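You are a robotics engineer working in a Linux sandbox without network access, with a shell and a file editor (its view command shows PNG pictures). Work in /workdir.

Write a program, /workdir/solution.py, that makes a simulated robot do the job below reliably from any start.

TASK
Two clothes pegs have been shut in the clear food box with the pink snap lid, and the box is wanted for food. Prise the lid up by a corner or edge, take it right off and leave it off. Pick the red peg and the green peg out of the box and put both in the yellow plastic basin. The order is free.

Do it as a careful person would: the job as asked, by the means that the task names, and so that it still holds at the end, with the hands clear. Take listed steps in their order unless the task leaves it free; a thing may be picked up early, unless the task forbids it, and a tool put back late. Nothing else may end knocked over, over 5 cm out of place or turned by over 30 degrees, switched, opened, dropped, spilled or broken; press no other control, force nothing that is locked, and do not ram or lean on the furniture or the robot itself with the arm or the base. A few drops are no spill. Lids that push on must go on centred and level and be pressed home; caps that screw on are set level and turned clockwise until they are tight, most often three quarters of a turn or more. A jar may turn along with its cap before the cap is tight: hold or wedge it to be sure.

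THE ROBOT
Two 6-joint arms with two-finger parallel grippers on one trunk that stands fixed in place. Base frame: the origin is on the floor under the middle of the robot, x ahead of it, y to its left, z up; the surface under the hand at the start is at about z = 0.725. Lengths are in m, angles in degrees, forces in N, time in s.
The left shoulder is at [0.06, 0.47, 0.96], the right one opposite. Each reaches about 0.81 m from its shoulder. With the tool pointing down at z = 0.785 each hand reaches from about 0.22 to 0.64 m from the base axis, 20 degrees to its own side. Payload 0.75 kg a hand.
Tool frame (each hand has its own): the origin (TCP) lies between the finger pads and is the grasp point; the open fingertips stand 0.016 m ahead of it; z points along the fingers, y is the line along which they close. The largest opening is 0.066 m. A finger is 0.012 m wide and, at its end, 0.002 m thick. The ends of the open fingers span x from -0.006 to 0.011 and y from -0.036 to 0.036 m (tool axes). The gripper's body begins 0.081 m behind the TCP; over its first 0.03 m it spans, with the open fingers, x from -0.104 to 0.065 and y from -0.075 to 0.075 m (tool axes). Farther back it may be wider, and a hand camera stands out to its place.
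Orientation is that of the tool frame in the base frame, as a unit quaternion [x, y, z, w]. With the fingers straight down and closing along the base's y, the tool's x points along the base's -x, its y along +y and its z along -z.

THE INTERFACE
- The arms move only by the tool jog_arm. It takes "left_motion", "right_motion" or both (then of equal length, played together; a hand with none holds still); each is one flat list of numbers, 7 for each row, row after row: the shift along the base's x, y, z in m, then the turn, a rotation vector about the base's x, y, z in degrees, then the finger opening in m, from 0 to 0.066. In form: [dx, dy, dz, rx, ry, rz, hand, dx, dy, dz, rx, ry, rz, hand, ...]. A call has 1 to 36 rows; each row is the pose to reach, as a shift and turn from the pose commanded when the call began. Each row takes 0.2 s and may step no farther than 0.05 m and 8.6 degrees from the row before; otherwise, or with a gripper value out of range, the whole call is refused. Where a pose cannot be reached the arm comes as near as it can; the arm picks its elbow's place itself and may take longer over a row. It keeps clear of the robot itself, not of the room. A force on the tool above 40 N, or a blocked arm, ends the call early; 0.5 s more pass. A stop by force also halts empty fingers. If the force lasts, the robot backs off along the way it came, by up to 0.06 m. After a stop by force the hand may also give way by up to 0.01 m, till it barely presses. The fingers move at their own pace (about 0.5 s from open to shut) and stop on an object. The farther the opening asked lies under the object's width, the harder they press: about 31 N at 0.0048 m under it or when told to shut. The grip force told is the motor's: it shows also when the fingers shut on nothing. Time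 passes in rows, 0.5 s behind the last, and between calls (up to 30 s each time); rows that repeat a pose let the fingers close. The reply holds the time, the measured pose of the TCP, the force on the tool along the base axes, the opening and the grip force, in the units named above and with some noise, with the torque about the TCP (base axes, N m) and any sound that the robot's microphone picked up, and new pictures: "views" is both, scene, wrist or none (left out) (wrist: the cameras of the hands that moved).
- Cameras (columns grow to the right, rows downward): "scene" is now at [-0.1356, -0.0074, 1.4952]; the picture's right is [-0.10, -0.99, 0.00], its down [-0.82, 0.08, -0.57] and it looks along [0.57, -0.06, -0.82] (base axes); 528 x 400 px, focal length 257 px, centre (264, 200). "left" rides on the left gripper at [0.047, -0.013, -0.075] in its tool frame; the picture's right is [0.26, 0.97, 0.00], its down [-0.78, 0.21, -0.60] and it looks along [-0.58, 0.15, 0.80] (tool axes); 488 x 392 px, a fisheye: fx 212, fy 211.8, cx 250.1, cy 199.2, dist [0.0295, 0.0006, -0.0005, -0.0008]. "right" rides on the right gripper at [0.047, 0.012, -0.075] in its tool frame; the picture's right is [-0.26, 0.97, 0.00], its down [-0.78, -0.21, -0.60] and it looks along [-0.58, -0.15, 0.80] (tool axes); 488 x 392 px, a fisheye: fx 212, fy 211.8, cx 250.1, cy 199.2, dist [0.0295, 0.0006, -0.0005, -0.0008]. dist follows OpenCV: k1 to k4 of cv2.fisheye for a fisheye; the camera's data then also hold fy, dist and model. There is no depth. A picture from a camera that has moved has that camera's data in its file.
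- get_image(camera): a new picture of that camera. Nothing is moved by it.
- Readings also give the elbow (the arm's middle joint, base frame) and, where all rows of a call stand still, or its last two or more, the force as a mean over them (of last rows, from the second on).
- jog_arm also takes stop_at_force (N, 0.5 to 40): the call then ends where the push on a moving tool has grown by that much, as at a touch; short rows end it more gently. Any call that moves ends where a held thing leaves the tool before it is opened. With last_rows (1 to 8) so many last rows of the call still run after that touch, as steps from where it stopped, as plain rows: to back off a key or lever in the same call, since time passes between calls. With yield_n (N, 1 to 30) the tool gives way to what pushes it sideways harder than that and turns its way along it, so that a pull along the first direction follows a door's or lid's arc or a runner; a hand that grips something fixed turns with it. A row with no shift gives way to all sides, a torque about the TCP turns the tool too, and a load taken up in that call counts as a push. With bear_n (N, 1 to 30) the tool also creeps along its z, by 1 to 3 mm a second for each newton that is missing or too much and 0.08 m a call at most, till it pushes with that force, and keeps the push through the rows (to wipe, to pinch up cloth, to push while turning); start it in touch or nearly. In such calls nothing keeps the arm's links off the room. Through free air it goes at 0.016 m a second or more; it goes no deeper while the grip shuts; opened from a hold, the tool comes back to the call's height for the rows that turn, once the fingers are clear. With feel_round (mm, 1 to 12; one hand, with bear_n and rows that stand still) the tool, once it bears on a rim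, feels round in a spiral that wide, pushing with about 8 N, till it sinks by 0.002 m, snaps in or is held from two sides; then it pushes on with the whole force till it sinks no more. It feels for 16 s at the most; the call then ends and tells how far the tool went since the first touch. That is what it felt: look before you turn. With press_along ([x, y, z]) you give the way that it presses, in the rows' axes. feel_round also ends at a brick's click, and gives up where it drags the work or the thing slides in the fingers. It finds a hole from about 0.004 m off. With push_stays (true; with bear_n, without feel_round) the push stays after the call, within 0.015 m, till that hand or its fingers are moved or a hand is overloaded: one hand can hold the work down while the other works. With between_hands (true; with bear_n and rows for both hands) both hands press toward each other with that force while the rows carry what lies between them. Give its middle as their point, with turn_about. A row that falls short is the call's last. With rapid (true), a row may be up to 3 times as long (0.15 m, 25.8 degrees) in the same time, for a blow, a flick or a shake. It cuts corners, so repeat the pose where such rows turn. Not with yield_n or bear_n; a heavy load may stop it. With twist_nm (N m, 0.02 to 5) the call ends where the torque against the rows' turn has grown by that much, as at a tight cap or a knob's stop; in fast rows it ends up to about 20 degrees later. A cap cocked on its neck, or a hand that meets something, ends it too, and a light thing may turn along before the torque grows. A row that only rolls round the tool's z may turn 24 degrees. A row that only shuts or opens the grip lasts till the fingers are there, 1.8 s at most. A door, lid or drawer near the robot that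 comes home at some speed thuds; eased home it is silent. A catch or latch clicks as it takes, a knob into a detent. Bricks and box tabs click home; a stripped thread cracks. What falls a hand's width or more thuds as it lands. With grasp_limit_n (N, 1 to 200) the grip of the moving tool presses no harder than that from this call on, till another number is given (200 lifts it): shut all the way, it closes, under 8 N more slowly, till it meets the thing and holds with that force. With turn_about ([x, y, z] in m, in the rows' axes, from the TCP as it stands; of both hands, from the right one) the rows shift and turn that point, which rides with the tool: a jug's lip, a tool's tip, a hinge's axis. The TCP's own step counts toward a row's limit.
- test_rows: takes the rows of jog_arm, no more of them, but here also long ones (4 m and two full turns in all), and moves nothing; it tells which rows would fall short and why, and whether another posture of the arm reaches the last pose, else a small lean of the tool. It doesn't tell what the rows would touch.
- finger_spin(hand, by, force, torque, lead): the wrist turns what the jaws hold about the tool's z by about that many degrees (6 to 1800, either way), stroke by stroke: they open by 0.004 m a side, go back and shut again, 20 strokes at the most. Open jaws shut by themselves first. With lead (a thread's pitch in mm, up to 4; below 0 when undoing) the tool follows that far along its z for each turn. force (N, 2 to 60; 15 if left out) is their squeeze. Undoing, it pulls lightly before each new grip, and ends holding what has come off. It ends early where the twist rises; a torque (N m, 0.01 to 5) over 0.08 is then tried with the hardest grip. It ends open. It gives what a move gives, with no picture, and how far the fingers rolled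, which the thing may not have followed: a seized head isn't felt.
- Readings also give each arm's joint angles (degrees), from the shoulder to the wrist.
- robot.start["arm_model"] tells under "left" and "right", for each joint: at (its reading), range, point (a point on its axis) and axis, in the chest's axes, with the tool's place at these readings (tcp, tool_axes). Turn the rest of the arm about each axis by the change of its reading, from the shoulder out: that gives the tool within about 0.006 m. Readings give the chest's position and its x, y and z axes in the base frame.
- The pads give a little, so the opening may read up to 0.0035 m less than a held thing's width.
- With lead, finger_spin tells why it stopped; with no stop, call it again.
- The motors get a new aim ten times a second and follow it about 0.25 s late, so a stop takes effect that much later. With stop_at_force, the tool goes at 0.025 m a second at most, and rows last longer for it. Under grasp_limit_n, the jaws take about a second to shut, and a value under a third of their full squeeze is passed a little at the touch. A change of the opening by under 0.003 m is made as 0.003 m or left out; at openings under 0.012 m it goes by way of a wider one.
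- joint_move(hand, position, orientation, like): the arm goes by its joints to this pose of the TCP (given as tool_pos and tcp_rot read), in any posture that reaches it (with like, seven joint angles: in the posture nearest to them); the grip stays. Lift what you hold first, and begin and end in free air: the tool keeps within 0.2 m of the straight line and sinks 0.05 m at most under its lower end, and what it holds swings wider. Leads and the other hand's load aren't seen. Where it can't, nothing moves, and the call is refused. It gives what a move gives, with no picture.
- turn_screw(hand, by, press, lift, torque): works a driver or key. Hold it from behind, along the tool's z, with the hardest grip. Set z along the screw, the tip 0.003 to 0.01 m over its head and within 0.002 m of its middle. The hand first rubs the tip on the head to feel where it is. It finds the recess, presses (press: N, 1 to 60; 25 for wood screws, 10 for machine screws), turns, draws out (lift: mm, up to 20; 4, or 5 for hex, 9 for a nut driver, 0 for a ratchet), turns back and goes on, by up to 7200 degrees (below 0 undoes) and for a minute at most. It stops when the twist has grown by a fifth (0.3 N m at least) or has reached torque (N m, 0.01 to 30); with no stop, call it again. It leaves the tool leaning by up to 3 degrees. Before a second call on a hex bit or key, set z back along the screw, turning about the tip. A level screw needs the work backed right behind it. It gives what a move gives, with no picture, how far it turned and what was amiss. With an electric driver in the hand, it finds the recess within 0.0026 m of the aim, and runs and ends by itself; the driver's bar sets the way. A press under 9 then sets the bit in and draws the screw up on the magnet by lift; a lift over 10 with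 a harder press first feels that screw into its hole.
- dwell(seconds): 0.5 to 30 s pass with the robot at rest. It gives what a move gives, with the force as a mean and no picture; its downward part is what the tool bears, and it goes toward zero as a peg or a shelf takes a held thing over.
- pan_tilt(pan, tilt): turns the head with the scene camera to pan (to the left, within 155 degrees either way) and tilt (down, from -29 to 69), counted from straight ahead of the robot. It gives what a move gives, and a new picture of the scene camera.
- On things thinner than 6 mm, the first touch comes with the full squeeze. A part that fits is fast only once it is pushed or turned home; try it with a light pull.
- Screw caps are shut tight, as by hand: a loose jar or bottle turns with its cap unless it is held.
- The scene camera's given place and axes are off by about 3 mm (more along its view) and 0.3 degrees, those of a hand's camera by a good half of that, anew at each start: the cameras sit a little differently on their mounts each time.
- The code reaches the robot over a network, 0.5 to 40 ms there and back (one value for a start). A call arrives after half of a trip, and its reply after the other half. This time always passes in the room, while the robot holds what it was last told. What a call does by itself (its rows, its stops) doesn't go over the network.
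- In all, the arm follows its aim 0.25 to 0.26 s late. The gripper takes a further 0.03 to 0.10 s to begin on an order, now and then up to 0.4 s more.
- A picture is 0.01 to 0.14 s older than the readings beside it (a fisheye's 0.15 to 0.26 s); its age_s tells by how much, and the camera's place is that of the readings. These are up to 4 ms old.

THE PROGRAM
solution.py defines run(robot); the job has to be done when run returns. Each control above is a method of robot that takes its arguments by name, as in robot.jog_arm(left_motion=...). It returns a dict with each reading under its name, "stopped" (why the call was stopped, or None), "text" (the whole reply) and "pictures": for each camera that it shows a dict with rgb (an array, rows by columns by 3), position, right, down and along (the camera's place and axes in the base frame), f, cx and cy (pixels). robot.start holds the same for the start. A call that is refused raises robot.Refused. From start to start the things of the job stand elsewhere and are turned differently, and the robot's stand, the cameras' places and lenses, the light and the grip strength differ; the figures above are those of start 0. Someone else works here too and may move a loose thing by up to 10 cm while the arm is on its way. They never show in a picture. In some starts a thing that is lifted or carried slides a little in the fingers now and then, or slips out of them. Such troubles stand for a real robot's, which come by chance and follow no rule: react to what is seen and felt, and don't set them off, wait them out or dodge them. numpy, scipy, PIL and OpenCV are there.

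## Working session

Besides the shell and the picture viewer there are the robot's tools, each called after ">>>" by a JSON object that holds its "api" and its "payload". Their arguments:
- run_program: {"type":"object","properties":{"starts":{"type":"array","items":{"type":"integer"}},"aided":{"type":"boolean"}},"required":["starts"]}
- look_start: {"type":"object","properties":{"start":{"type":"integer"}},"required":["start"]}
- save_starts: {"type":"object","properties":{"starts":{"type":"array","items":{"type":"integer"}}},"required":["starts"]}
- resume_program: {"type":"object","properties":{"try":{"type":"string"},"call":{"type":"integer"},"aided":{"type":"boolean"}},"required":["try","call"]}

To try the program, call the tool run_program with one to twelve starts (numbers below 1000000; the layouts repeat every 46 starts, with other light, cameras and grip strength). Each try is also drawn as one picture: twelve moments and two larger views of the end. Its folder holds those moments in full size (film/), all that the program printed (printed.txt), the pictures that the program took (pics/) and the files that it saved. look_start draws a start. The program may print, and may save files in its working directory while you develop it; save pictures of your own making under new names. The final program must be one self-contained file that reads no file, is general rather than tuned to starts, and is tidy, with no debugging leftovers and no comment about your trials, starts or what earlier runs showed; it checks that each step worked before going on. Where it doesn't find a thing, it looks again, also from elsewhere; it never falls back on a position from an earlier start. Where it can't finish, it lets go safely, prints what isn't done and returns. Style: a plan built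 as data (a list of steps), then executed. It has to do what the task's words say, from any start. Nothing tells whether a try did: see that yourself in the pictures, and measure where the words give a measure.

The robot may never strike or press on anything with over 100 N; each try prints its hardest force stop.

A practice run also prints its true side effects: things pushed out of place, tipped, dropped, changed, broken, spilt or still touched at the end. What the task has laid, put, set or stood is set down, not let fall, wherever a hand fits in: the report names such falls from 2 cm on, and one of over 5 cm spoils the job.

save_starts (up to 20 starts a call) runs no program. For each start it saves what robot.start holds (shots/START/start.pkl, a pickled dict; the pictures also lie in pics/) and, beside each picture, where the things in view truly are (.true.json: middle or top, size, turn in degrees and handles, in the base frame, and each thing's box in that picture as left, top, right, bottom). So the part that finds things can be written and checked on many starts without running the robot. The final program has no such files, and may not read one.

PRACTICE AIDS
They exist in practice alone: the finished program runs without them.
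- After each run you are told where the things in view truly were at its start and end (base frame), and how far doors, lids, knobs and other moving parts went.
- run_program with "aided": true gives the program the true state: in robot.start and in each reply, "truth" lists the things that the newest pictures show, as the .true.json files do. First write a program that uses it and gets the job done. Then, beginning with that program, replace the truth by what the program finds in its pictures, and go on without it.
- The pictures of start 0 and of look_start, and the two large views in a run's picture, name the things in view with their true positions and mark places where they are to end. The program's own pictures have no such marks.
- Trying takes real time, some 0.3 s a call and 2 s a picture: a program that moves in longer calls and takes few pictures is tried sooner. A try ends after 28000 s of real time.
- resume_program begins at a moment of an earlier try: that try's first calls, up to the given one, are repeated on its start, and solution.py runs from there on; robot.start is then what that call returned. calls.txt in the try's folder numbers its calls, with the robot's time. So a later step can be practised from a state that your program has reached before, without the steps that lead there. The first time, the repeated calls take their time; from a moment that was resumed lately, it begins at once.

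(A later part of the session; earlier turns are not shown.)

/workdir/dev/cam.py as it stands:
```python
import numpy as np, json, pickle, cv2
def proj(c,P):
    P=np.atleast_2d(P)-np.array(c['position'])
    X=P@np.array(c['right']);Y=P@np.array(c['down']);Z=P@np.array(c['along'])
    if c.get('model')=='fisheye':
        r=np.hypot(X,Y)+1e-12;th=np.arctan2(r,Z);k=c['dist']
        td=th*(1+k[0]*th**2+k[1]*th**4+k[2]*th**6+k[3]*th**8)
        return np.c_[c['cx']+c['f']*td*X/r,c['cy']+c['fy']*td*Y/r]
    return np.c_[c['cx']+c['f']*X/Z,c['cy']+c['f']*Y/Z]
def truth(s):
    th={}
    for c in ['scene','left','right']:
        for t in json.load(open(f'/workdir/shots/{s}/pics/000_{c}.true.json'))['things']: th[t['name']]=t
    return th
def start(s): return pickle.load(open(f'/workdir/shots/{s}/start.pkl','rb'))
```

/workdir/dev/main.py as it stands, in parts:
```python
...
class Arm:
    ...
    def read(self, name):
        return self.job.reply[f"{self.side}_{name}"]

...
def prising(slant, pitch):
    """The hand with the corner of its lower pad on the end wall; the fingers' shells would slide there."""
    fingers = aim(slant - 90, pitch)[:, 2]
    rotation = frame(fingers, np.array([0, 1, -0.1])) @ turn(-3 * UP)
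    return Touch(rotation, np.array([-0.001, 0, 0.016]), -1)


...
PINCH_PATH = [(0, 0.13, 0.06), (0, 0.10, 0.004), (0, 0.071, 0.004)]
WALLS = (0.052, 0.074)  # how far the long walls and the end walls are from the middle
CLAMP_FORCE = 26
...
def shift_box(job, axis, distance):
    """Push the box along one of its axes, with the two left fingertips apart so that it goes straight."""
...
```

```bash
cd /workdir && sed -n 830,1220p dev/main.py
```

```text
    prise.arm.grip(prise.arm.opening + 0.007)  # a lid that has only just let go would snap back
    job.jog_both(*release)
    outward = prise.arm.mirror[1] * job.box.rotation[:, 1]
    back.arm.slide(-0.015 * outward, tries=2, near=0.005, pace=0.008)
    prise.arm.grip(0.008)  # lowers the lid and draws the fingertip out of its groove
    prise.arm.slide(0.03 * outward, tries=2, near=0.005, pace=0.008)
    back.arm.reach(hover(back.arm.tool, 0.05), tries=2, near=0.015, pace=0.015)
    follow_box(job)
    if job.lid_state == "shut":
        raise Setback("the lid did not pop")


def return_box(job):
    for _ in range(2):
        if np.linalg.norm(job.shifted) > 0.037:
            axis = np.argmax(np.abs(job.shifted))
            shift_box(job, axis, -job.shifted[axis])


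def lay_poses(place, roll):
    """Tool poses that lay a lid, held by its end, down on the table at a level pose."""
    return [tool_pose(place.at([0, 0.07, height]), place.rotation @ aim(-90, pitch, roll))
            for height, pitch in LAY_PATH]


def lid_place(job, roll):
    """The nearest stretch of bare table that has room for the lid and the hand behind it."""
    footprint = np.vstack([ring(0.058, 0.08, 0, 5), [(0, y, 0) for y in np.arange(-0.06, 0.17, 0.02)]])
    places = [Pose(np.array([job.box.position[0] + x, job.box.position[1] + y, TABLE_Z]), turn(heading * UP))
              for x in np.arange(-0.14, 0.15, 0.02) for y in np.arange(0.2, 0.45, 0.02) for heading in (0, 25)]

    def cost(place):
        room = min(job.table.room_at(place.at(footprint)).min(), 0.03)
        return apart(place.position, job.box.position) + 0.002 * place.heading - 10 * room

    for place in sorted(places, key=cost):
        if job.left.can_reach(*lay_poses(Pose(place.position + job.left.sag * UP, place.rotation), roll)):
            return Pose(place.position + job.left.sag * UP, place.rotation)
    raise Setback("there is no place for the lid")


def lay_lid(job):
    """Set the held lid's far end on the table, then ease the grip and tip the hand out from under it."""
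    left = job.left
    roll = 90 if left.tool.rotation[2, 1] > 0 else 270
    place = lid_place(job, roll)
    first, *rest = lay_poses(place, roll)
    left.reach(Pose(first.position + max(0.05, left.tip[2] - first.at(TIP)[2]) * UP, first.rotation), pace=0.025)
    left.reach(first, tries=3, near=0.003, pace=0.012)
    left.load = None
    left.grip(0.016)
    for pose in rest:
        left.reach(pose, pace=0.006)
    left.grip(0.026)
    left.slide(0.03 * place.rotation[:, 1] + 0.006 * UP, pace=0.008)


def lift_lid(job):
    """Pinch the loose lid by its end and lift it clear of the box."""
    left = job.left
    pinch = need_route(left, job.lid, PINCHES, PINCH_PATH)
    pinch.begin(job.lid, 0.032)
    lid = see_lid(left, job.lid, HAND_SPREAD, 0.05)
    if job.lid_state == "loose":
        left.sag = lid.position[2] - LID_Z - 0.002
    left.reach(pinch.pose(lid, 1), tries=3, near=0.002, pace=0.02)
    lid = see_lid(left, lid, CLOSE_SPREAD, 0.02)
    left.reach(pinch.pose(lid, 2), tries=3, near=0.002, pace=0.006)
    left.grip(0)
    if job.lid_state == "shut" or not left.holds(0.004, 0.016):
        left.grip(0.032)
        raise Setback("the fingers did not get the loose lid")
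    left.load, job.lid_state = "lid", "lifted"
    left.slide(0.06 * UP, tries=2, near=0.01, pace=0.01)


def lid_is_off(job):
    x, y, _ = np.abs(job.box.local(job.lid.position))
    return job.lid_state == "lifted" and (x > 0.13 or y > 0.17 or job.lid.position[2] < BOX_FLOOR_Z + 0.01)


def remove_lid(job):
    if not job.left.load:
        if lid_is_off(job):
            return
        prise_lid(job)
        return_box(job)
        lift_lid(job)
    lay_lid(job)
    survey(job)
    if not lid_is_off(job):
        raise Setback("the lid is still at the box")


# ------------------------------------------------------------------ the pegs

EASY_LEAN, BASIN_LEAN, MOST_LEAN = 24, 33, 45


def near_headings(heading):
    return [heading + change for change in (0, 30, -30, 60, -60, 90, -90)]


def box_floor(job):
    return job.box.position + (BOX_FLOOR_Z - LID_Z) * UP


def basin_floor(basin):
    return basin.position - BASIN_DEPTH * UP


def serves(arm, point, lean):
    return arm.upright(point, near_headings(0), lean) is not None


def nearest_arm(job, point):
    return min(job.arms, key=lambda arm: apart(arm.chain.shoulder, point))


def patches(picture, colour, z, near):
    """Rough poses of the patches of a peg's colour that are no larger than a peg, the nearest first."""
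    found = []
    for blob in picture.blobs(PEGS[colour], least=3 if picture.fisheye is None else 25):
        points = picture.on_level(np.argwhere(blob)[:, ::-1], z)
        if np.ptp(points, axis=0).max() < 0.1:
            found.append(blob_poses(picture, PEGS[colour], blob, z)[0])
    return sorted(found, key=lambda peg: apart(peg.position, near))


def expect_peg(job, colour):
    """Where to look for a peg: where it last was or, failing that, where the head camera sees its colour."""
    in_box = Pose(box_floor(job) + PEG_HEIGHT / 2 * UP, job.box.rotation)
    last, missed = job.pegs.get(colour, in_box), job.missed[colour]
    if not missed:
        return last

    def untried(places):
        return [place for place in places if apart(place.position, last.position) < 0.5
                and all(apart(place.position, other) > 0.04 for other in missed)]

    for picture in job.head_views():
        for place in untried(patches(picture, colour, TABLE_Z + 0.025, last.position)):
            return place
    return (untried([Pose(basin_floor(job.basin), LEVEL), in_box]) + [last])[0]


def go_over(job, arm, point, heading, height):
    """Send a free hand to look down on a point, with the other one out of its way."""
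    for other in job.arms:
        if other is not arm:
            other.park()
    rotation = arm.upright(point, near_headings((heading + 90) % 180 - 90), MOST_LEAN)
    if rotation is None:
        raise Setback(f"the {arm.side} hand does not reach there")
    arm.travel(hover(tool_pose(point, rotation), height))


def grasp_pose(arm, peg, other):
    """Fingers across the peg between its spring and its nose, where they best clear the other peg."""
    def clearance(offset):
        if other is None:
            return 0
        fingers = peg.at([(offset + x, y, 0) for x in (-0.009, 0, 0.009) for y in (-0.014, 0.014)])
        limbs = other.at([(x, side * (0.005 - min(x, 0) / 5), 0)
                          for x in np.linspace(-0.031, 0.031, 21) for side in (-1, 1)])
        return min(0.006, min(apart(finger, limb) for finger in fingers for limb in limbs))

    offset = max((0.007, 0.01, 0.013, 0.016, 0.019), key=clearance)
    point = peg.levelled().at([offset, 0, -PEG_HEIGHT / 2])
    headings = sorted((peg.heading, peg.heading + 180), key=lambda h: -aim(h, 90)[:, 0] @ arm.tool.rotation[:, 0])
    rotation = arm.upright(point, headings, MOST_LEAN)
    if rotation is None:
        raise Setback(f"the {arm.side} hand does not reach the peg")
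    return tool_pose(point, rotation)


def pick_peg(job, arm, colour, expected):
    """Come down on a peg in stages, looking anew at each, pinch it and lift it."""
    other_colour, = set(PEGS) - {colour}
    arm.opening = 0.026
    go_over(job, arm, expected.position, expected.heading, 0.12)
    peg, other = expected, None
    for height, within in ((0.08, 0.2), (0.025, 0.025), (0.025, 0.012)):
        picture = arm.look()
        peg = find(picture, PEGS[colour], peg.levelled(), PEG_SPREAD, within)
        if peg is None:
            job.missed[colour].append(expected.position)
            raise Setback(f"the {arm.side} hand does not see the {colour} peg where it was")
        job.pegs[colour], job.missed[colour] = peg, []
        other = find(picture, PEGS[other_colour], other or peg, PEG_SPREAD, 0.07) or other
        grasp = grasp_pose(arm, peg, other)
        arm.reach(hover(grasp, height), tries=3, near=0.002, pace=0.015)
    arm.sink(grasp)
    arm.grip(0)
    if not arm.holds(0.004, 0.019):
        arm.grip(0.026)
        raise Setback(f"the fingers did not get the {colour} peg")
    arm.load, arm.held = colour, grasp.inverse().carry(peg)
    floor = BOX_FLOOR_Z if apart(peg.position, job.box.position) < 0.13 else TABLE_Z
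    arm.sag = np.clip(arm.tip[2] - floor, -0.005, 0.03)
    arm.reach(hover(arm.tool, 0.085), tries=2, near=0.01, pace=0.015)


def setting_pose(arm, point, rotation):
    """The tool pose that has the middle of the held peg over a point, with the fingertips at its height."""
    return tool_pose(point + rotation @ (TIP - arm.held.position) * [1, 1, 0], rotation)


def carry(arm, point, height):
    """Take the held peg over a point at a safe height; returns the hand's orientation there."""
    rotation = arm.upright(point, near_headings(bearing(-arm.tool.rotation[:, 0])), MOST_LEAN)
    if rotation is None:
        raise Setback(f"the {arm.side} hand does not reach the place for the peg")
    above = hover(setting_pose(arm, point, rotation), height)
    safe = max(above.position[2], LID_Z + 0.06)
    if arm.tool.position[2] < safe - 0.02:
        arm.slide((safe - arm.tool.position[2]) * UP)
    arm.reach(Pose(np.r_[above.position[:2], safe], rotation), tries=2, near=0.01, pace=0.025)
    return rotation


def set_down(job, arm, point, rotation):
    """Lower the held peg till it touches down at about this point, let go and draw back."""
    tool = setting_pose(arm, point, rotation)
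    arm.reach(hover(tool, 0.03), tries=3, near=0.003, pace=0.015)
    if not arm.sink(tool):
        raise Setback("the peg did not touch down")
    job.pegs[arm.load], arm.load = arm.tool.carry(arm.held), None
    arm.grip(0.024)
    arm.reach(hover(arm.tool, 0.025), pace=0.008)
    arm.reach(hover(arm.tool, 0.09), tries=2, near=0.015)


def put_on_table(job, arm):
    """Lay the held peg on bare table where both hands reach it."""
    points = job.table.points[::2, ::2].reshape(-1, 3)
    stretch = np.max([np.linalg.norm((points - other.chain.shoulder)[:, :2], axis=1) for other in job.arms], axis=0)
    crowding = np.maximum(0.07 - job.table.room_at(points), 0)
    crowding += np.maximum(0.2 - np.linalg.norm((points - job.box.position)[:, :2], axis=1), 0)
    spot = points[np.argmin(np.maximum(stretch, 0.58) + 0.05 * stretch + 3 * crowding)] + arm.sag * UP
    set_down(job, arm, spot, carry(arm, spot, 0.1))


def see_basin(arm, expected, within):
    picture = arm.look()
    basin = find(picture, BASIN, expected.levelled(), BASIN_SPREAD, within)
    if basin is None:
        raise Setback(f"the {arm.side} hand does not see the basin where it was")
    floor = basin_floor(basin)
    inside = {colour for colour in PEGS if colour != arm.load
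              and any(apart(peg.position, floor) < 0.055 for peg in patches(picture, colour, floor[2] + 0.01, floor))}
    return basin, inside


def put_in_basin(job, arm):
    colour = arm.load
    carry(arm, basin_floor(job.basin), 0.15)
    basin, _ = see_basin(arm, job.basin, 0.05)
    rotation = carry(arm, basin_floor(basin), 0.12)
    aside = (0.012 if colour == "green" else -0.012) * rotation[:, 1] * [1, 1, 0]
    arm.reach(hover(setting_pose(arm, basin_floor(basin) + aside, rotation), 0.08), tries=2, near=0.005, pace=0.02)
    basin, _ = see_basin(arm, basin, 0.025)
    set_down(job, arm, basin_floor(basin) + aside, rotation)
    if colour not in see_basin(arm, basin, 0.1)[1]:
        raise Setback(f"the {colour} peg is not seen in the basin")


def pegs_in_basin(job):
    arm = nearest_arm(job, job.basin.position)
    arm.opening = WIDEST
    go_over(job, arm, basin_floor(job.basin), 0, 0.13)
    return see_basin(arm, job.basin, 0.05)[1]


def move_peg(job, colour):
    """Take a peg to the basin, handing it on by way of the table if one arm cannot do it all."""
    basin = basin_floor(job.basin)
    for _ in range(3):
        arm = next((arm for arm in job.arms if arm.load == colour), None)
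        if arm is None:
            peg = expect_peg(job, colour)
            if apart(peg.position, basin) < 0.1 and colour in pegs_in_basin(job):
                return
            arm = nearest_arm(job, basin)
            if not serves(arm, peg.position, EASY_LEAN if apart(peg.position, job.box.position) < 0.13 else BASIN_LEAN):
                arm = nearest_arm(job, peg.position)
            pick_peg(job, arm, colour, peg)
        if arm is nearest_arm(job, basin) or serves(arm, basin, BASIN_LEAN):
            put_in_basin(job, arm)
            return
        put_on_table(job, arm)
    raise Setback(f"the {colour} peg did not get to the basin")


def check_pegs(job):
    """Look into the basin once more and fetch a peg that is not there."""
    for colour in set(PEGS) - pegs_in_basin(job):
        move_peg(job, colour)
        raise Setback(f"the {colour} peg had to be fetched again")


# ------------------------------------------------------------------ the plan

def clear_hands(job):
    for arm in job.arms:
        arm.park()


def regroup(job):
    """After a setback: note what was lost, draw the hands back the way they came and take a fresh look."""
    for arm in job.arms:
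        if arm.load and not arm.holds(0.003, 0.02):
            if arm.load in PEGS:
                job.pegs[arm.load] = Pose(np.r_[arm.tip[:2], BOX_FLOOR_Z], LEVEL)
            arm.load = None
        if arm.load == "lid":
            return
        if arm.tip[2] < LID_Z + 0.03:
            arm.reach(hover(arm.tool, 0.05), tries=2, near=0.015, pace=0.015)
    survey(job)


def let_go(job):
    """Set down whatever is still held and draw the hands back."""
    for arm in job.arms:
        if arm.load == "lid":
            lay_lid(job)
        elif arm.load:
            put_on_table(job, arm)
    clear_hands(job)


Step = namedtuple("Step", "title action arguments tries")

PLAN = [
    Step("find the box and the basin", survey, (), 2),
    Step("prise the lid up", prise_lid, (), 7),
    Step("push the box back", return_box, (), 3),
    Step("take the lid off", remove_lid, (), 6),
    Step("put the green peg in the basin", move_peg, ("green",), 8),
    Step("put the red peg in the basin", move_peg, ("red",), 8),
    Step("check the basin", check_pegs, (), 4),
    Step("clear the hands", clear_hands, (), 2),
]
GIVE_UP = Step("let go", let_go, (), 3)


def carry_out(job, step):
    for attempt in range(step.tries):
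        try:
            if attempt:
                regroup(job)
            step.action(job, *step.arguments)
            return True
        except Setback as setback:
            print(f"{step.title}: {setback}")
    return False


def run(robot):
    job = Job(robot)
    for index, step in enumerate(PLAN):
        if not carry_out(job, step):
            carry_out(job, GIVE_UP)
            print("Not done:", "; ".join(step.title for step in PLAN[index:]))
            return
    print("Done: the lid is off and both pegs are in the basin.")
```

```bash
cd /workdir && diff dev/main_v6.py dev/main.py; cat dev/wrap.py; cat dev/mk2.sh dev/mk4.sh; cat dev/sm.py; cat dev/t35.py
```

```text
460a461
>         self.play = Chain.PLAY[1] * [0, 1, 0]  # as it is left if the call ends in a stop
490,498c491,499
<         """Lower the hand to a pose and on till it touches down, then take its weight off; tells whether it did."""
<         pressed = 0
<         for overrun in np.arange(0.005, 0.04, 0.007):
<             goal = Pose(tool.position - overrun * UP, tool.rotation)
<             self.reach(goal, pace=0.006)
<             short = self.tool.position[2] - goal.position[2]
<             pressed += max(short, 0)
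<             if short > 0.004:
<                 self.slide(pressed * UP)
---
>         """Lower the hand to a pose, at last in small steps, till it touches down; tells whether it did."""
>         self.reach(Pose(tool.position + 0.009 * UP, tool.rotation), pace=0.006)
>         lags = [0]
>         while self.tool.position[2] > tool.position[2] - 0.03:
>             goal = self.tool.position[2] - 0.004
>             self.slide(-0.004 * UP)
>             lags.append(self.tool.position[2] - goal)
>             if sum(lags[-2:]) > 0.005:
>                 self.slide(sum(lags[-3:]) * UP)  # takes the hand's weight off
666c667
< PRISES = [prising(slant, 14) for slant in (34, 26, 42, 18, 50)]
---
> PRISES = [prising(slant, 20) for slant in (30, 22, 38, 46, 14)]
669c670
< PINCH_PATH = [(0, 0.13, 0.06), (0, 0.10, 0.004), (0, 0.072, 0.004)]
---
> PINCH_PATH = [(0, 0.13, 0.06), (0, 0.10, 0.004), (0, 0.071, 0.004)]
745,748c746
<     """Push the box toward the right hand if that cannot get to it.
< 
<     Before a long push it is drawn in, which keeps the left hand clear of what the box stands on.
<     """
---
>     """Push the box toward the right hand if that cannot get to it."""
756,759c754
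<         if distance > 0.02 and job.shifted[0] > -0.01:
<             shift_box(job, 0, -np.clip(0.55 * distance, 0.02, 0.035))
<         else:
<             shift_box(job, 1, -distance - 0.009)
---
>         shift_box(job, 1, -distance - 0.009)
837,838c832,835
<     for arm, distance in ((back.arm, 0.015), (prise.arm, 0.03)):
<         arm.slide(distance * arm.mirror[1] * job.box.rotation[:, 1], tries=2, near=0.005, pace=0.008)
---
>     outward = prise.arm.mirror[1] * job.box.rotation[:, 1]
>     back.arm.slide(-0.015 * outward, tries=2, near=0.005, pace=0.008)
>     prise.arm.grip(0.008)  # lowers the lid and draws the fingertip out of its groove
>     prise.arm.slide(0.03 * outward, tries=2, near=0.005, pace=0.008)
898a896
>     lid = see_lid(left, lid, CLOSE_SPREAD, 0.02)


# ---- development logging
import pickle as _pickle, time as _time
np.set_printoptions(precision=3, suppress=True, linewidth=220)
_find, _call, _picture = find, Job.call, Job.picture
_state = dict(n=0, truth=None)
def _mm(v): return (np.asarray(v) * 1000).round().astype(int).tolist()
def find(picture, shape, guess, spread, within):
    t = _time.process_time(); pose = _find(picture, shape, guess, spread, within)
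    _pickle.dump(dict(n=picture.n, shape=shape.name, guess=tuple(guess), spread=spread, within=within, pose=pose and tuple(pose)), open('finds.pkl', 'ab'))
    print(f"   FIND #{picture.n} {shape.name}", pose and (_mm(pose.position), rotvec_of(pose.rotation).round(1).tolist(), 'moved', _mm(pose.position - guess.position)), round(_time.process_time() - t, 1))
    return pose
def _log_call(self, control, **a):
    try: _call(self, control, **a)
    finally:
        R = self.reply
        for side in ([a['hand']] if 'hand' in a else [k[:-7] for k in a if k.endswith('_motion')]):
            arm = self.left if side == 'left' else self.right
            m = a.get(side + '_motion')
            import inspect
            who = [f.function for f in inspect.stack()[1:9] if f.function not in ('jog', 'play_rows', 'command', 'reach', 'carry_out', 'run', '<genexpr>')][:2]
            print(f"[{R['clock']}] {'<'.join(who)} {side[0]}", 'JM' if m is None else _mm(m[-7:-4]), '->', _mm(arm.tip), 'F', np.round(arm.read('wrist_force')).astype(int).tolist(), arm.read('opening'), 'q', arm.angles.round().astype(int).tolist() if m is None else '', R.get('heard') or '', R['stopped'] or '', *[l[l.find('(row'):][:90] for l in R['text'].splitlines() if 'out of reach' in l])
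def _log_picture(self, control, name, **a):
    r = self.send(control, **a); p = Picture(r['pictures'][name], self.gains[name]); _state['n'] += 1; p.n = _state['n']
    side = name if name != 'scene' else 'left'
    _pickle.dump(dict(pic=r['pictures'][name], gains=self.gains[name], name=name, read={k: v for k, v in self.reply.items() if k not in ('pictures', 'text')}, truth=r.get('truth')), open(f'p{p.n:02d}.pkl', 'wb'))
    T = r.get('truth') or []
    print(f"  PIC #{p.n} {name}", ' | '.join(f"{t['name'].split()[-1]} {_mm(t['centre'])} {t.get('yaw'):.0f} {t.get('tilt')}" for t in T if t['name'] in ('lid', 'food box', 'plastic basin', 'clothes peg')))
    return p
Job.call, Job.picture = _log_call, _log_picture
def peek(job, name='left', tag=''):
    r = job.robot.get_image(camera=name); T = r.get('truth') or []
    print(f"  PEEK {tag}", ' | '.join(f"{t['name'].split()[-1]} {_mm(t['centre'])} {t.get('yaw'):.0f} {t.get('tilt')}" for t in T if t['name'] in ('lid', 'food box')),
          *[f"{a.side[0]} {_mm(a.tip)} F {np.round(a.read('wrist_force')).astype(int).tolist()}" for a in job.arms])
import builtins as _b
def print(*a, **k):
    with open('log.txt', 'a') as f: _b.print(*a, file=f)
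    if not str(a[0]).startswith(('[', '  ', 'PEEK')): _b.print(*a)
_MODEL = {'left': {'at': [44.19, 22.69, 0.0, 79.33, 0.0, 78.6, 44.02], 'range': [[-175.0, 175.0], [-104.0, 70.0], [0.0, 0.0], [2.0, 178.0], [-175.0, 175.0], [-105.0, 126.0], [-175.0, 175.0]], 'point': [[0.06, 0.47, -0.048], [0.06, 0.47, 0.0], [0.06, 0.47, 0.0], [0.1824, 0.351, 0.2538], [0.3226, 0.2147, 0.2122], [0.3927, 0.1465, 0.1913], [0.3919, 0.1473, 0.0866]], 'axis': [[0.0, 0.0, -1.0], [0.6971, 0.717, 0.0], [0.0, 0.0, 0.0], [0.6971, 0.717, 0.0], [-0.7013, 0.6818, 0.2082], [0.6971, 0.717, 0.0001], [0.0077, -0.0076, 0.9999]], 'slides': [False, False, False, False, False, False, False], 'tcp': [0.3913, 0.148, -0.0084], 'tool_axes': [[-1.0, 0.0022, 0.007], [0.0023, 1.0, 0.0076], [-0.0069, 0.0076, -0.9999]]}, 'right': {'at': [41.0, 9.61, 0.0, 89.81, 0.01, 81.16, 40.82], 'range': [[-175.0, 175.0], [-104.0, 70.0], [0.0, 0.0], [2.0, 178.0], [-175.0, 175.0], [-105.0, 126.0], [-175.0, 175.0]], 'point': [[0.06, -0.47, -0.0481], [0.06, -0.47, 0.0], [0.06, -0.47, 0.0], [0.1421, -0.3986, 0.2858], [0.291, -0.2692, 0.2531], [0.3655, -0.2045, 0.2367], [0.3647, -0.2052, 0.132]], 'axis': [[0.0, 0.0, 1.0], [-0.656, 0.7548, 0.0], [0.0, 0.0, 0.0], [-0.656, 0.7548, 0.0], [0.7446, 0.6472, -0.1637], [-0.656, 0.7548, 0.0001], [-0.0078, -0.0066, -0.9999]], 'slides': [False, False, False, False, False, False, False], 'tcp': [0.364, -0.2058, 0.037], 'tool_axes': [[-1.0, -0.0021, 0.007], [-0.0022, 1.0, -0.0066], [-0.007, -0.0066, -1.0]]}}
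_init = Job.__init__
def _resume_init(self, robot):
    if 'arm_model' not in robot.start:
        robot.start['arm_model'] = _MODEL
        robot.start.setdefault('chest position', [0, 0, 0.96]); robot.start.setdefault('chest axes', np.eye(3).tolist())
    if len(robot.start.get('pictures') or ()) < 3:
        robot.start['pictures'] = {n: robot.get_image(camera=n)['pictures'][n] for n in ('left', 'right', 'scene')}
    _init(self, robot)
Job.__init__ = _resume_init


_clamp = clamp_box
def clamp_box(job, *a):
    undo = _clamp(job, *a)
    print('  CLAMP', round(squeeze(job)), [np.round(a.read('wrist_force')).tolist() for a in job.arms])
    return undo
cd /workdir; cat dev/main.py dev/wrap.py > solution.py
cd /workdir; cat dev/main.py dev/wrap.py dev/h0.py dev/$1.py > solution.py
import sys,glob,re
for d in sorted(glob.glob(f'runs/{sys.argv[1]}_start*')):
    L=open(d+'/log.txt').read().splitlines()
    ev=[]
    for l in L:
        if l.startswith('['):
            t=l[1:l.find(']')]
            for w in ('pop','snap','thud','click','stopped','would meet',"can't take"):
                if w in l[l.find(' q'):] and (not ev or ev[-1]!=f'{w}@{t}'): ev.append(f'{w}@{t}')
        elif not l.startswith(' '): ev.append('"'+l[:90]+'"')
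    print(d[5:], *ev)
import sys,numpy as np
sys.path.insert(0,'dev')
from main import *
from cam import truth,start
class R: Refused=RuntimeError
idx=lambda L,t:[k for k,u in enumerate(L) if u is t][0]
for s in range(46):
    r=R(); r.start=start(s); T=truth(s); job=Job(r)
    tl=Pose(np.array(T['lid']['centre']),LEVEL); job.basin=Pose(np.array(T['plastic basin']['centre']),LEVEL)
    for d in np.arange(0,0.2,0.005):
        if prise_routes(job,tl.carry(Pose([0,-d,0],LEVEL))): break
    lid=tl.carry(Pose([0,-d-0.012*(d>0),0],LEVEL)); p,b=prise_routes(job,lid)[0]; k=idx(BACKINGS,b.touch)
    print(f"{s}:{d*1000:.0f},{p.arm.side[0]},{(36,32,28)[k//5]}/{(10,0,20,30,40)[k%5]},e{b.arm.chain.posture(b.pose(lid,3),1)[2]:.0f}",end='  ')
```

```bash
cd /workdir && cat dev/h0.py dev/h11.py dev/h16.py; ls runs | tail -30; ls runs/074_start* | head -50
```

```text
def tl(job):
    T = job.robot.get_image(camera='scene')['truth']
    return ''.join(f"{_mm(t['centre'])}{t['yaw']:.0f}/{t['tilt']}" for t in T if t['name'] == 'lid').replace(', ', ',') or '?'
def tt(job):
    D = {t['name']: t for t in job.robot.get_image(camera='scene')['truth']}
    return D.get('lid'), D.get('food box')
def rel(job):
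    l, b = tt(job)
    if not l or not b: return f"z{l and round(1000*l['centre'][2])-816}t{l and l['tilt']}y{l and l['yaw']}"
    return f"y{b['yaw']-90:.0f}t{b['tilt']}+{round(1000*(l['centre'][2]-b['centre'][2]))-27}"
OUT = []
_clamp2 = clamp_box
_jb = Job.jog_both
TR = []
def _jb2(self, *a):
    try: _jb(self, *a)
    finally: TR.append((self.left.tip - self.right.tip, np.linalg.norm(self.right.read('wrist_force'))))
Job.jog_both = _jb2
def clamp_box(job):
    z = job.right.tip[2]; s0 = job.left.tip - job.right.tip; TR.clear()
    try: return _clamp2(job)
    finally:
        OUT.append(f"n{len(TR)} s{_mm([t[0][0]-s0[0] for t in TR])} R{max(t[1] for t in TR):.0f} z{round(1000*(job.right.tip[2]-z)):+d} F{squeeze(job):.0f} {rel(job)}".replace(', ',','))
_grip = Arm.grip
def _g(self, o):
    before = self.job.lid_state
    _grip(self, o)
    OUT.append(f"{round(1000*self.read('opening'))}" + (':' + rel(self.job) if self.job.lid_state == 'loose' else 'x'))
Arm.grip = _g
_send = Job.send
def _s(self, control, **a):
    import inspect
    before = self.lid_state; r = _send(self, control, **a)
    if before == 'loose' and self.lid_state == 'shut':
        where = [f.function for f in inspect.stack()[1:10] if f.function in ('grip', 'jog_both', 'slide', 'park', 'prise_lid', 'press', 'regroup')][0]
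        if where != 'press': OUT.append('SNAP@' + where + ''.join(k[0] for k in a))
    return r
Job.send = _s
def press(job):
    l = job.left; rot = l.upright(job.lid.position, near_headings(0), 45); l.opening = 0
    l.travel(hover(tool_pose(job.lid.position, rot), 0.07))
    lid = see_lid(l, job.lid, HAND_SPREAD, 0.05)
    l.reach(hover(tool_pose(lid.position, rot), 0.02), tries=2)
    p = l.tool
    for k in range(6):
        try: l.reach(tool_pose(lid.position - 0.012 * UP, rot), pace=0.01)
        except Setback: pass
        if job.lid_state == 'shut': break
    l.reach(hover(p, 0.03), tries=3)
    survey(job)
def test(job):
    global AFTER
    for k, after in enumerate(VARIANTS):
        AFTER = after
        job.prise_count = 0; OUT.clear()
        try:
            prise_lid(job); OUT.append('ok')
            OUT.append(f"{_mm(job.box.position)[:2]}{job.box.heading:.0f}".replace(' ', ''))
            if k < len(VARIANTS) - 1: press(job)
        except Setback as e:
            OUT.append(str(e)[:32]); regroup(job)
        print(k, *OUT)
        if job.lid_state != 'shut': break
VARIANTS = [[]]*3
PLAN = [Step("find", survey, (), 1), Step("test", test, (), 1)]
def tt(job):
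    D = {t['name']: t for t in job.robot.get_image(camera='scene')['truth']}
    return D.get('lid'), D.get('food box')
def rel(job):
    l, b = tt(job)
    if not l or not b: return f"z{l and round(1000*l['centre'][2])-816}t{l and l['tilt']}y{l and l['yaw']}"
    return f"y{b['yaw']-90:.0f}t{b['tilt']}+{round(1000*(l['centre'][2]-b['centre'][2]))-27}"
OUT = []
_clamp2 = clamp_box
_jb = Job.jog_both
TR = []
def _jb2(self, *a):
    try: _jb(self, *a)
    finally: TR.append((self.left.tip - self.right.tip, np.linalg.norm(self.right.read('wrist_force'))))
Job.jog_both = _jb2
def clamp_box(job):
    z = job.right.tip[2]; s0 = job.left.tip - job.right.tip; TR.clear()
    try: return _clamp2(job)
    finally:
        OUT.append(f"F{squeeze(job):.0f} {rel(job)}")
_grip = Arm.grip
def _g(self, o):
    before = self.job.lid_state
    _grip(self, o)
    OUT.append(f"{round(1000*self.read('opening'))}" + (':' + rel(self.job) if self.job.lid_state == 'loose' else 'x'))
Arm.grip = _g
_send = Job.send
def _s(self, control, **a):
    import inspect
    before = self.lid_state; r = _send(self, control, **a)
    if before == 'loose' and self.lid_state == 'shut':
        where = [f.function for f in inspect.stack()[1:10] if f.function in ('grip', 'jog_both', 'slide', 'park', 'prise_lid', 'press', 'regroup')][0]
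        if where != 'press': OUT.append('SNAP@' + where + ''.join(k[0] for k in a))
    return r
Job.send = _s
def press(job):
    l = job.left; rot = l.upright(job.lid.position, near_headings(0), 45); l.opening = 0
    l.travel(hover(tool_pose(job.lid.position, rot), 0.07))
    lid = see_lid(l, job.lid, HAND_SPREAD, 0.05)
    l.reach(hover(tool_pose(lid.position, rot), 0.02), tries=2)
    p = l.tool
    for k in range(6):
        try: l.reach(tool_pose(lid.position - 0.012 * UP, rot), pace=0.01)
        except Setback: pass
        if job.lid_state == 'shut': break
    l.reach(hover(p, 0.03), tries=3)
    survey(job)

def prising2(slant, pitch, roll):
    fingers = aim(slant - 90, pitch)[:, 2]
    return Touch(frame(fingers, np.array([0, 1, -0.1])) @ turn(roll * UP), np.array([-0.001, 0, 0.016]), -1)
_clamp3 = clamp_box
def clamp_box(job):
    r = _clamp3(job)
    l, b = tt(job)
    if (l or b) and (l or b)['tilt'] > 3:
        job.jog_both(*r); raise Setback('tilts')
    return r
def test(job):
    for k, (slant, pitch, roll, z) in enumerate(VARIANTS):
        PRISES[:] = [prising2(slant, pitch, roll)]
        PRISE_PATH[2:] = [(0.003, 0.094, z / 1000), (0.003, 0.0755, z / 1000)]
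        job.prise_count = 0; OUT.clear()
        try:
            if not route_to(job.left, job.lid, PRISES, PRISE_PATH): print(VARIANTS[k], 'no route'); continue
            prise_lid(job); OUT.append('ok')
            if k < len(VARIANTS) - 1: press(job)
        except Setback as e:
            OUT.append(str(e)[:22]); regroup(job)
        print(VARIANTS[k], *OUT)
        if job.lid_state != 'shut': break
VARIANTS = [(30, 20, -3, -21), (30, 20, -10, -17), (30, 20, 4, -17), (42, 18, -3, -17), (34, 17, -3, -17), (50, 21, -3, -17), (26, 14, -3, -17), (34, 14, -3, -17)]
PLAN = [Step("find", survey, (), 1), Step("test", test, (), 1)]
065_start38
066_start23
066_start38
066_start44
066_start45
066_start8
067_start17
067_start31
067_start36
067_start44
067_start8
068_start28
069_start28
070_start231
070_start232
070_start238
070_start240
070_start244
070_start258
070_start264
070_start266
071_start238
072_start238
072_start247
072_start264
072_start266
072_start274
073_start274
074_start231
074_start274
runs/074_start231:
calls.txt
film
film.png
finds.pkl
log.txt
p01.pkl
p02.pkl
p03.pkl
p04.pkl
p05.pkl
p06.pkl
p07.pkl
p08.pkl
p09.pkl
p10.pkl
p11.pkl
p12.pkl
p13.pkl
p14.pkl
p15.pkl
p16.pkl
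p17.pkl
p18.pkl
p19.pkl
p20.pkl
p21.pkl
p22.pkl
p23.pkl
p24.pkl
p25.pkl
p26.pkl
p27.pkl
p28.pkl
p29.pkl
p30.pkl
p31.pkl
p32.pkl
p33.pkl
p34.pkl
p35.pkl
p36.pkl
p37.pkl
p38.pkl
p39.pkl
p40.pkl
p41.pkl
pics
printed.txt
solution.py
```

```bash
cd /workdir && cat runs/074_start*/printed.txt; cp dev/main.py dev/main_v7.py; python dev/t35.py; ls runs | sed 's/_start/ /' | awk '{a[$1]=a[$1]" "$2} END{for(k in a) print k":"a[k]}' | sort | tail -30
```

```text
(30, 20, -3, -21) F25 y3t8+1 tilts
(30, 20, -10, -17) F27 y6t9+1 tilts
(30, 20, 4, -17) F25 y9t7+1 tilts
(42, 18, -3, -17) F25 y15t6+1 tilts
(34, 17, -3, -17) F23 y22t1+0 22:y23t1+1 27:y24t1+2 7:y22t0+1 ok
(50, 21, -3, -17) F26 y24t1+0 22x 31x 44x 50x 8x the lid did not pop
(26, 14, -3, -17) F25 y29t0+0 22:y30t0+2 29:y31t0+3 8:y32t0+1 ok
Done: the lid is off and both pegs are in the basin.
(30, 20, -3, -21) F27 y3t8+0 tilts
(30, 20, -10, -17) F25 y5t9+0 tilts
(30, 20, 4, -17) F25 y6t8+1 tilts
(42, 18, -3, -17) F23 y8t9+0 tilts
(34, 17, -3, -17) F26 y9t1+1 19:y10t0+2 27:y11t0+4 8:y10t0+1 ok
(50, 21, -3, -17) F25 y13t3+1 22x 31x 44x 50x 7x the lid did not pop
(26, 14, -3, -17) F25 y20t2+0 21:y22t0+3 29:y23t0+4 9:y24t0+1 ok
(34, 14, -3, -17) F25 y27t2+0 21:y29t1+4 27:y29t1+4 8:y28t0+4 ok
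Done: the lid is off and both pegs are in the basin.
0:0,l,36/10,e98  1:0,l,36/10,e92  2:0,l,36/10,e91  3:0,l,36/10,e85  4:0,l,36/10,e98  5:0,l,32/20,e59  6:0,l,28/10,e64  7:0,l,32/10,e85  8:30,l,36/40,e44  9:0,l,36/10,e84  10:0,l,36/20,e70  11:0,l,36/40,e53  12:0,l,36/40,e47  13:0,l,36/10,e100  14:0,l,36/20,e73  15:0,l,32/10,e74  16:0,l,32/10,e85  17:0,l,32/20,e54  18:0,l,32/20,e65  19:0,l,36/40,e56  20:0,l,36/20,e76  21:0,l,32/20,e64  22:0,l,36/20,e82  23:0,l,32/20,e55  24:0,l,32/10,e83  25:0,l,36/10,e109  26:0,l,36/10,e86  27:0,l,32/10,e75  28:10,l,28/10,e56  29:0,l,36/20,e78  30:0,l,36/10,e99  31:0,l,36/40,e47  32:0,l,36/40,e59  33:0,l,36/20,e84  34:65,l,32/40,e48  35:0,l,36/20,e79  36:65,l,28/40,e50  37:0,l,36/20,e85  38:0,r,36/10,e131  39:0,l,32/10,e76  40:0,l,36/10,e90  41:0,l,36/20,e80  42:0,l,32/10,e70  43:0,l,36/10,e79  44:0,l,36/10,e107  45:5,l,28/10,e56  045: 0 3 5
046: 3
047: 3
048: 0 17 28 36 44 5
049: 100 115 119 126 129 146
050: 126
051: 119
052: 119 3
053: 115
054: 119
055: 119
056: 119
057: 100 119 126 28
058: 28
059: 28
060: 28
061: 12 28 34 36 38 8
062: 12
063: 12
064: 8
065: 0 12 28 38
066: 23 38 44 45 8
067: 17 31 36 44 8
068: 28
069: 28
070: 231 232 238 240 244 258 264 266
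071: 238
072: 238 247 264 266 274
073: 274
074: 231 274
```

```bash
cd /workdir && python - <<'E'
import re
p='dev/main.py'; s=open(p).read()
s=s.replace("PRISES = [prising(slant, 20) for slant in (30, 22, 38, 46, 14)]","PRISES = [prising(slant, 14) for slant in (32, 25, 18, 40, 48)]")
s=s.replace('''    """Push the box toward the right hand if that cannot get to it."""
''','''    """Push the box toward the right hand if that cannot get to it.

    Before a long push it is drawn in, which keeps the left hand clear of what the box stands on.
    """
''')
s=s.replace("""        shift_box(job, 1, -distance - 0.009)
""","""        if distance > 0.02 and job.shifted[0] > -0.01:
            shift_box(job, 0, -np.clip(0.55 * distance, 0.02, 0.035))
        else:
            shift_box(job, 1, -distance - 0.013)
""")
s=s.replace("WALLS = (0.052, 0.074)","WALLS = (0.060, 0.078)")
open(p,'w').write(s)
E
python dev/t35.py; sh dev/mk2.sh
```

```text
0:0,l,36/10,e98  1:0,l,36/10,e92  2:0,l,36/10,e91  3:0,l,36/10,e85  4:0,l,36/10,e98  5:0,l,32/20,e59  6:0,l,28/10,e64  7:0,l,32/10,e85  8:30,l,36/40,e44  9:0,l,36/10,e84  10:0,l,36/20,e70  11:0,l,36/40,e53  12:0,l,36/40,e47  13:0,l,36/10,e100  14:0,l,36/20,e73  15:0,l,32/10,e74  16:0,l,32/10,e85  17:0,l,32/20,e54  18:0,l,32/20,e65  19:0,l,36/40,e56  20:0,l,36/20,e76  21:0,l,32/20,e64  22:0,l,36/20,e82  23:0,l,32/20,e55  24:0,l,32/10,e83  25:0,l,36/10,e109  26:0,l,36/10,e86  27:0,l,32/10,e75  28:10,l,28/10,e56  29:0,l,36/20,e78  30:0,l,36/10,e99  31:0,l,36/40,e47  32:0,l,36/40,e59  33:0,l,36/20,e84  34:65,l,32/40,e48  35:0,l,36/20,e79  36:65,l,28/40,e50  37:0,l,36/20,e85  38:5,l,28/40,e50  39:0,l,32/10,e76  40:0,l,36/10,e90  41:0,l,36/20,e80  42:0,l,32/10,e70  43:0,l,36/10,e79  44:0,l,36/10,e107  45:5,l,28/10,e56  
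```

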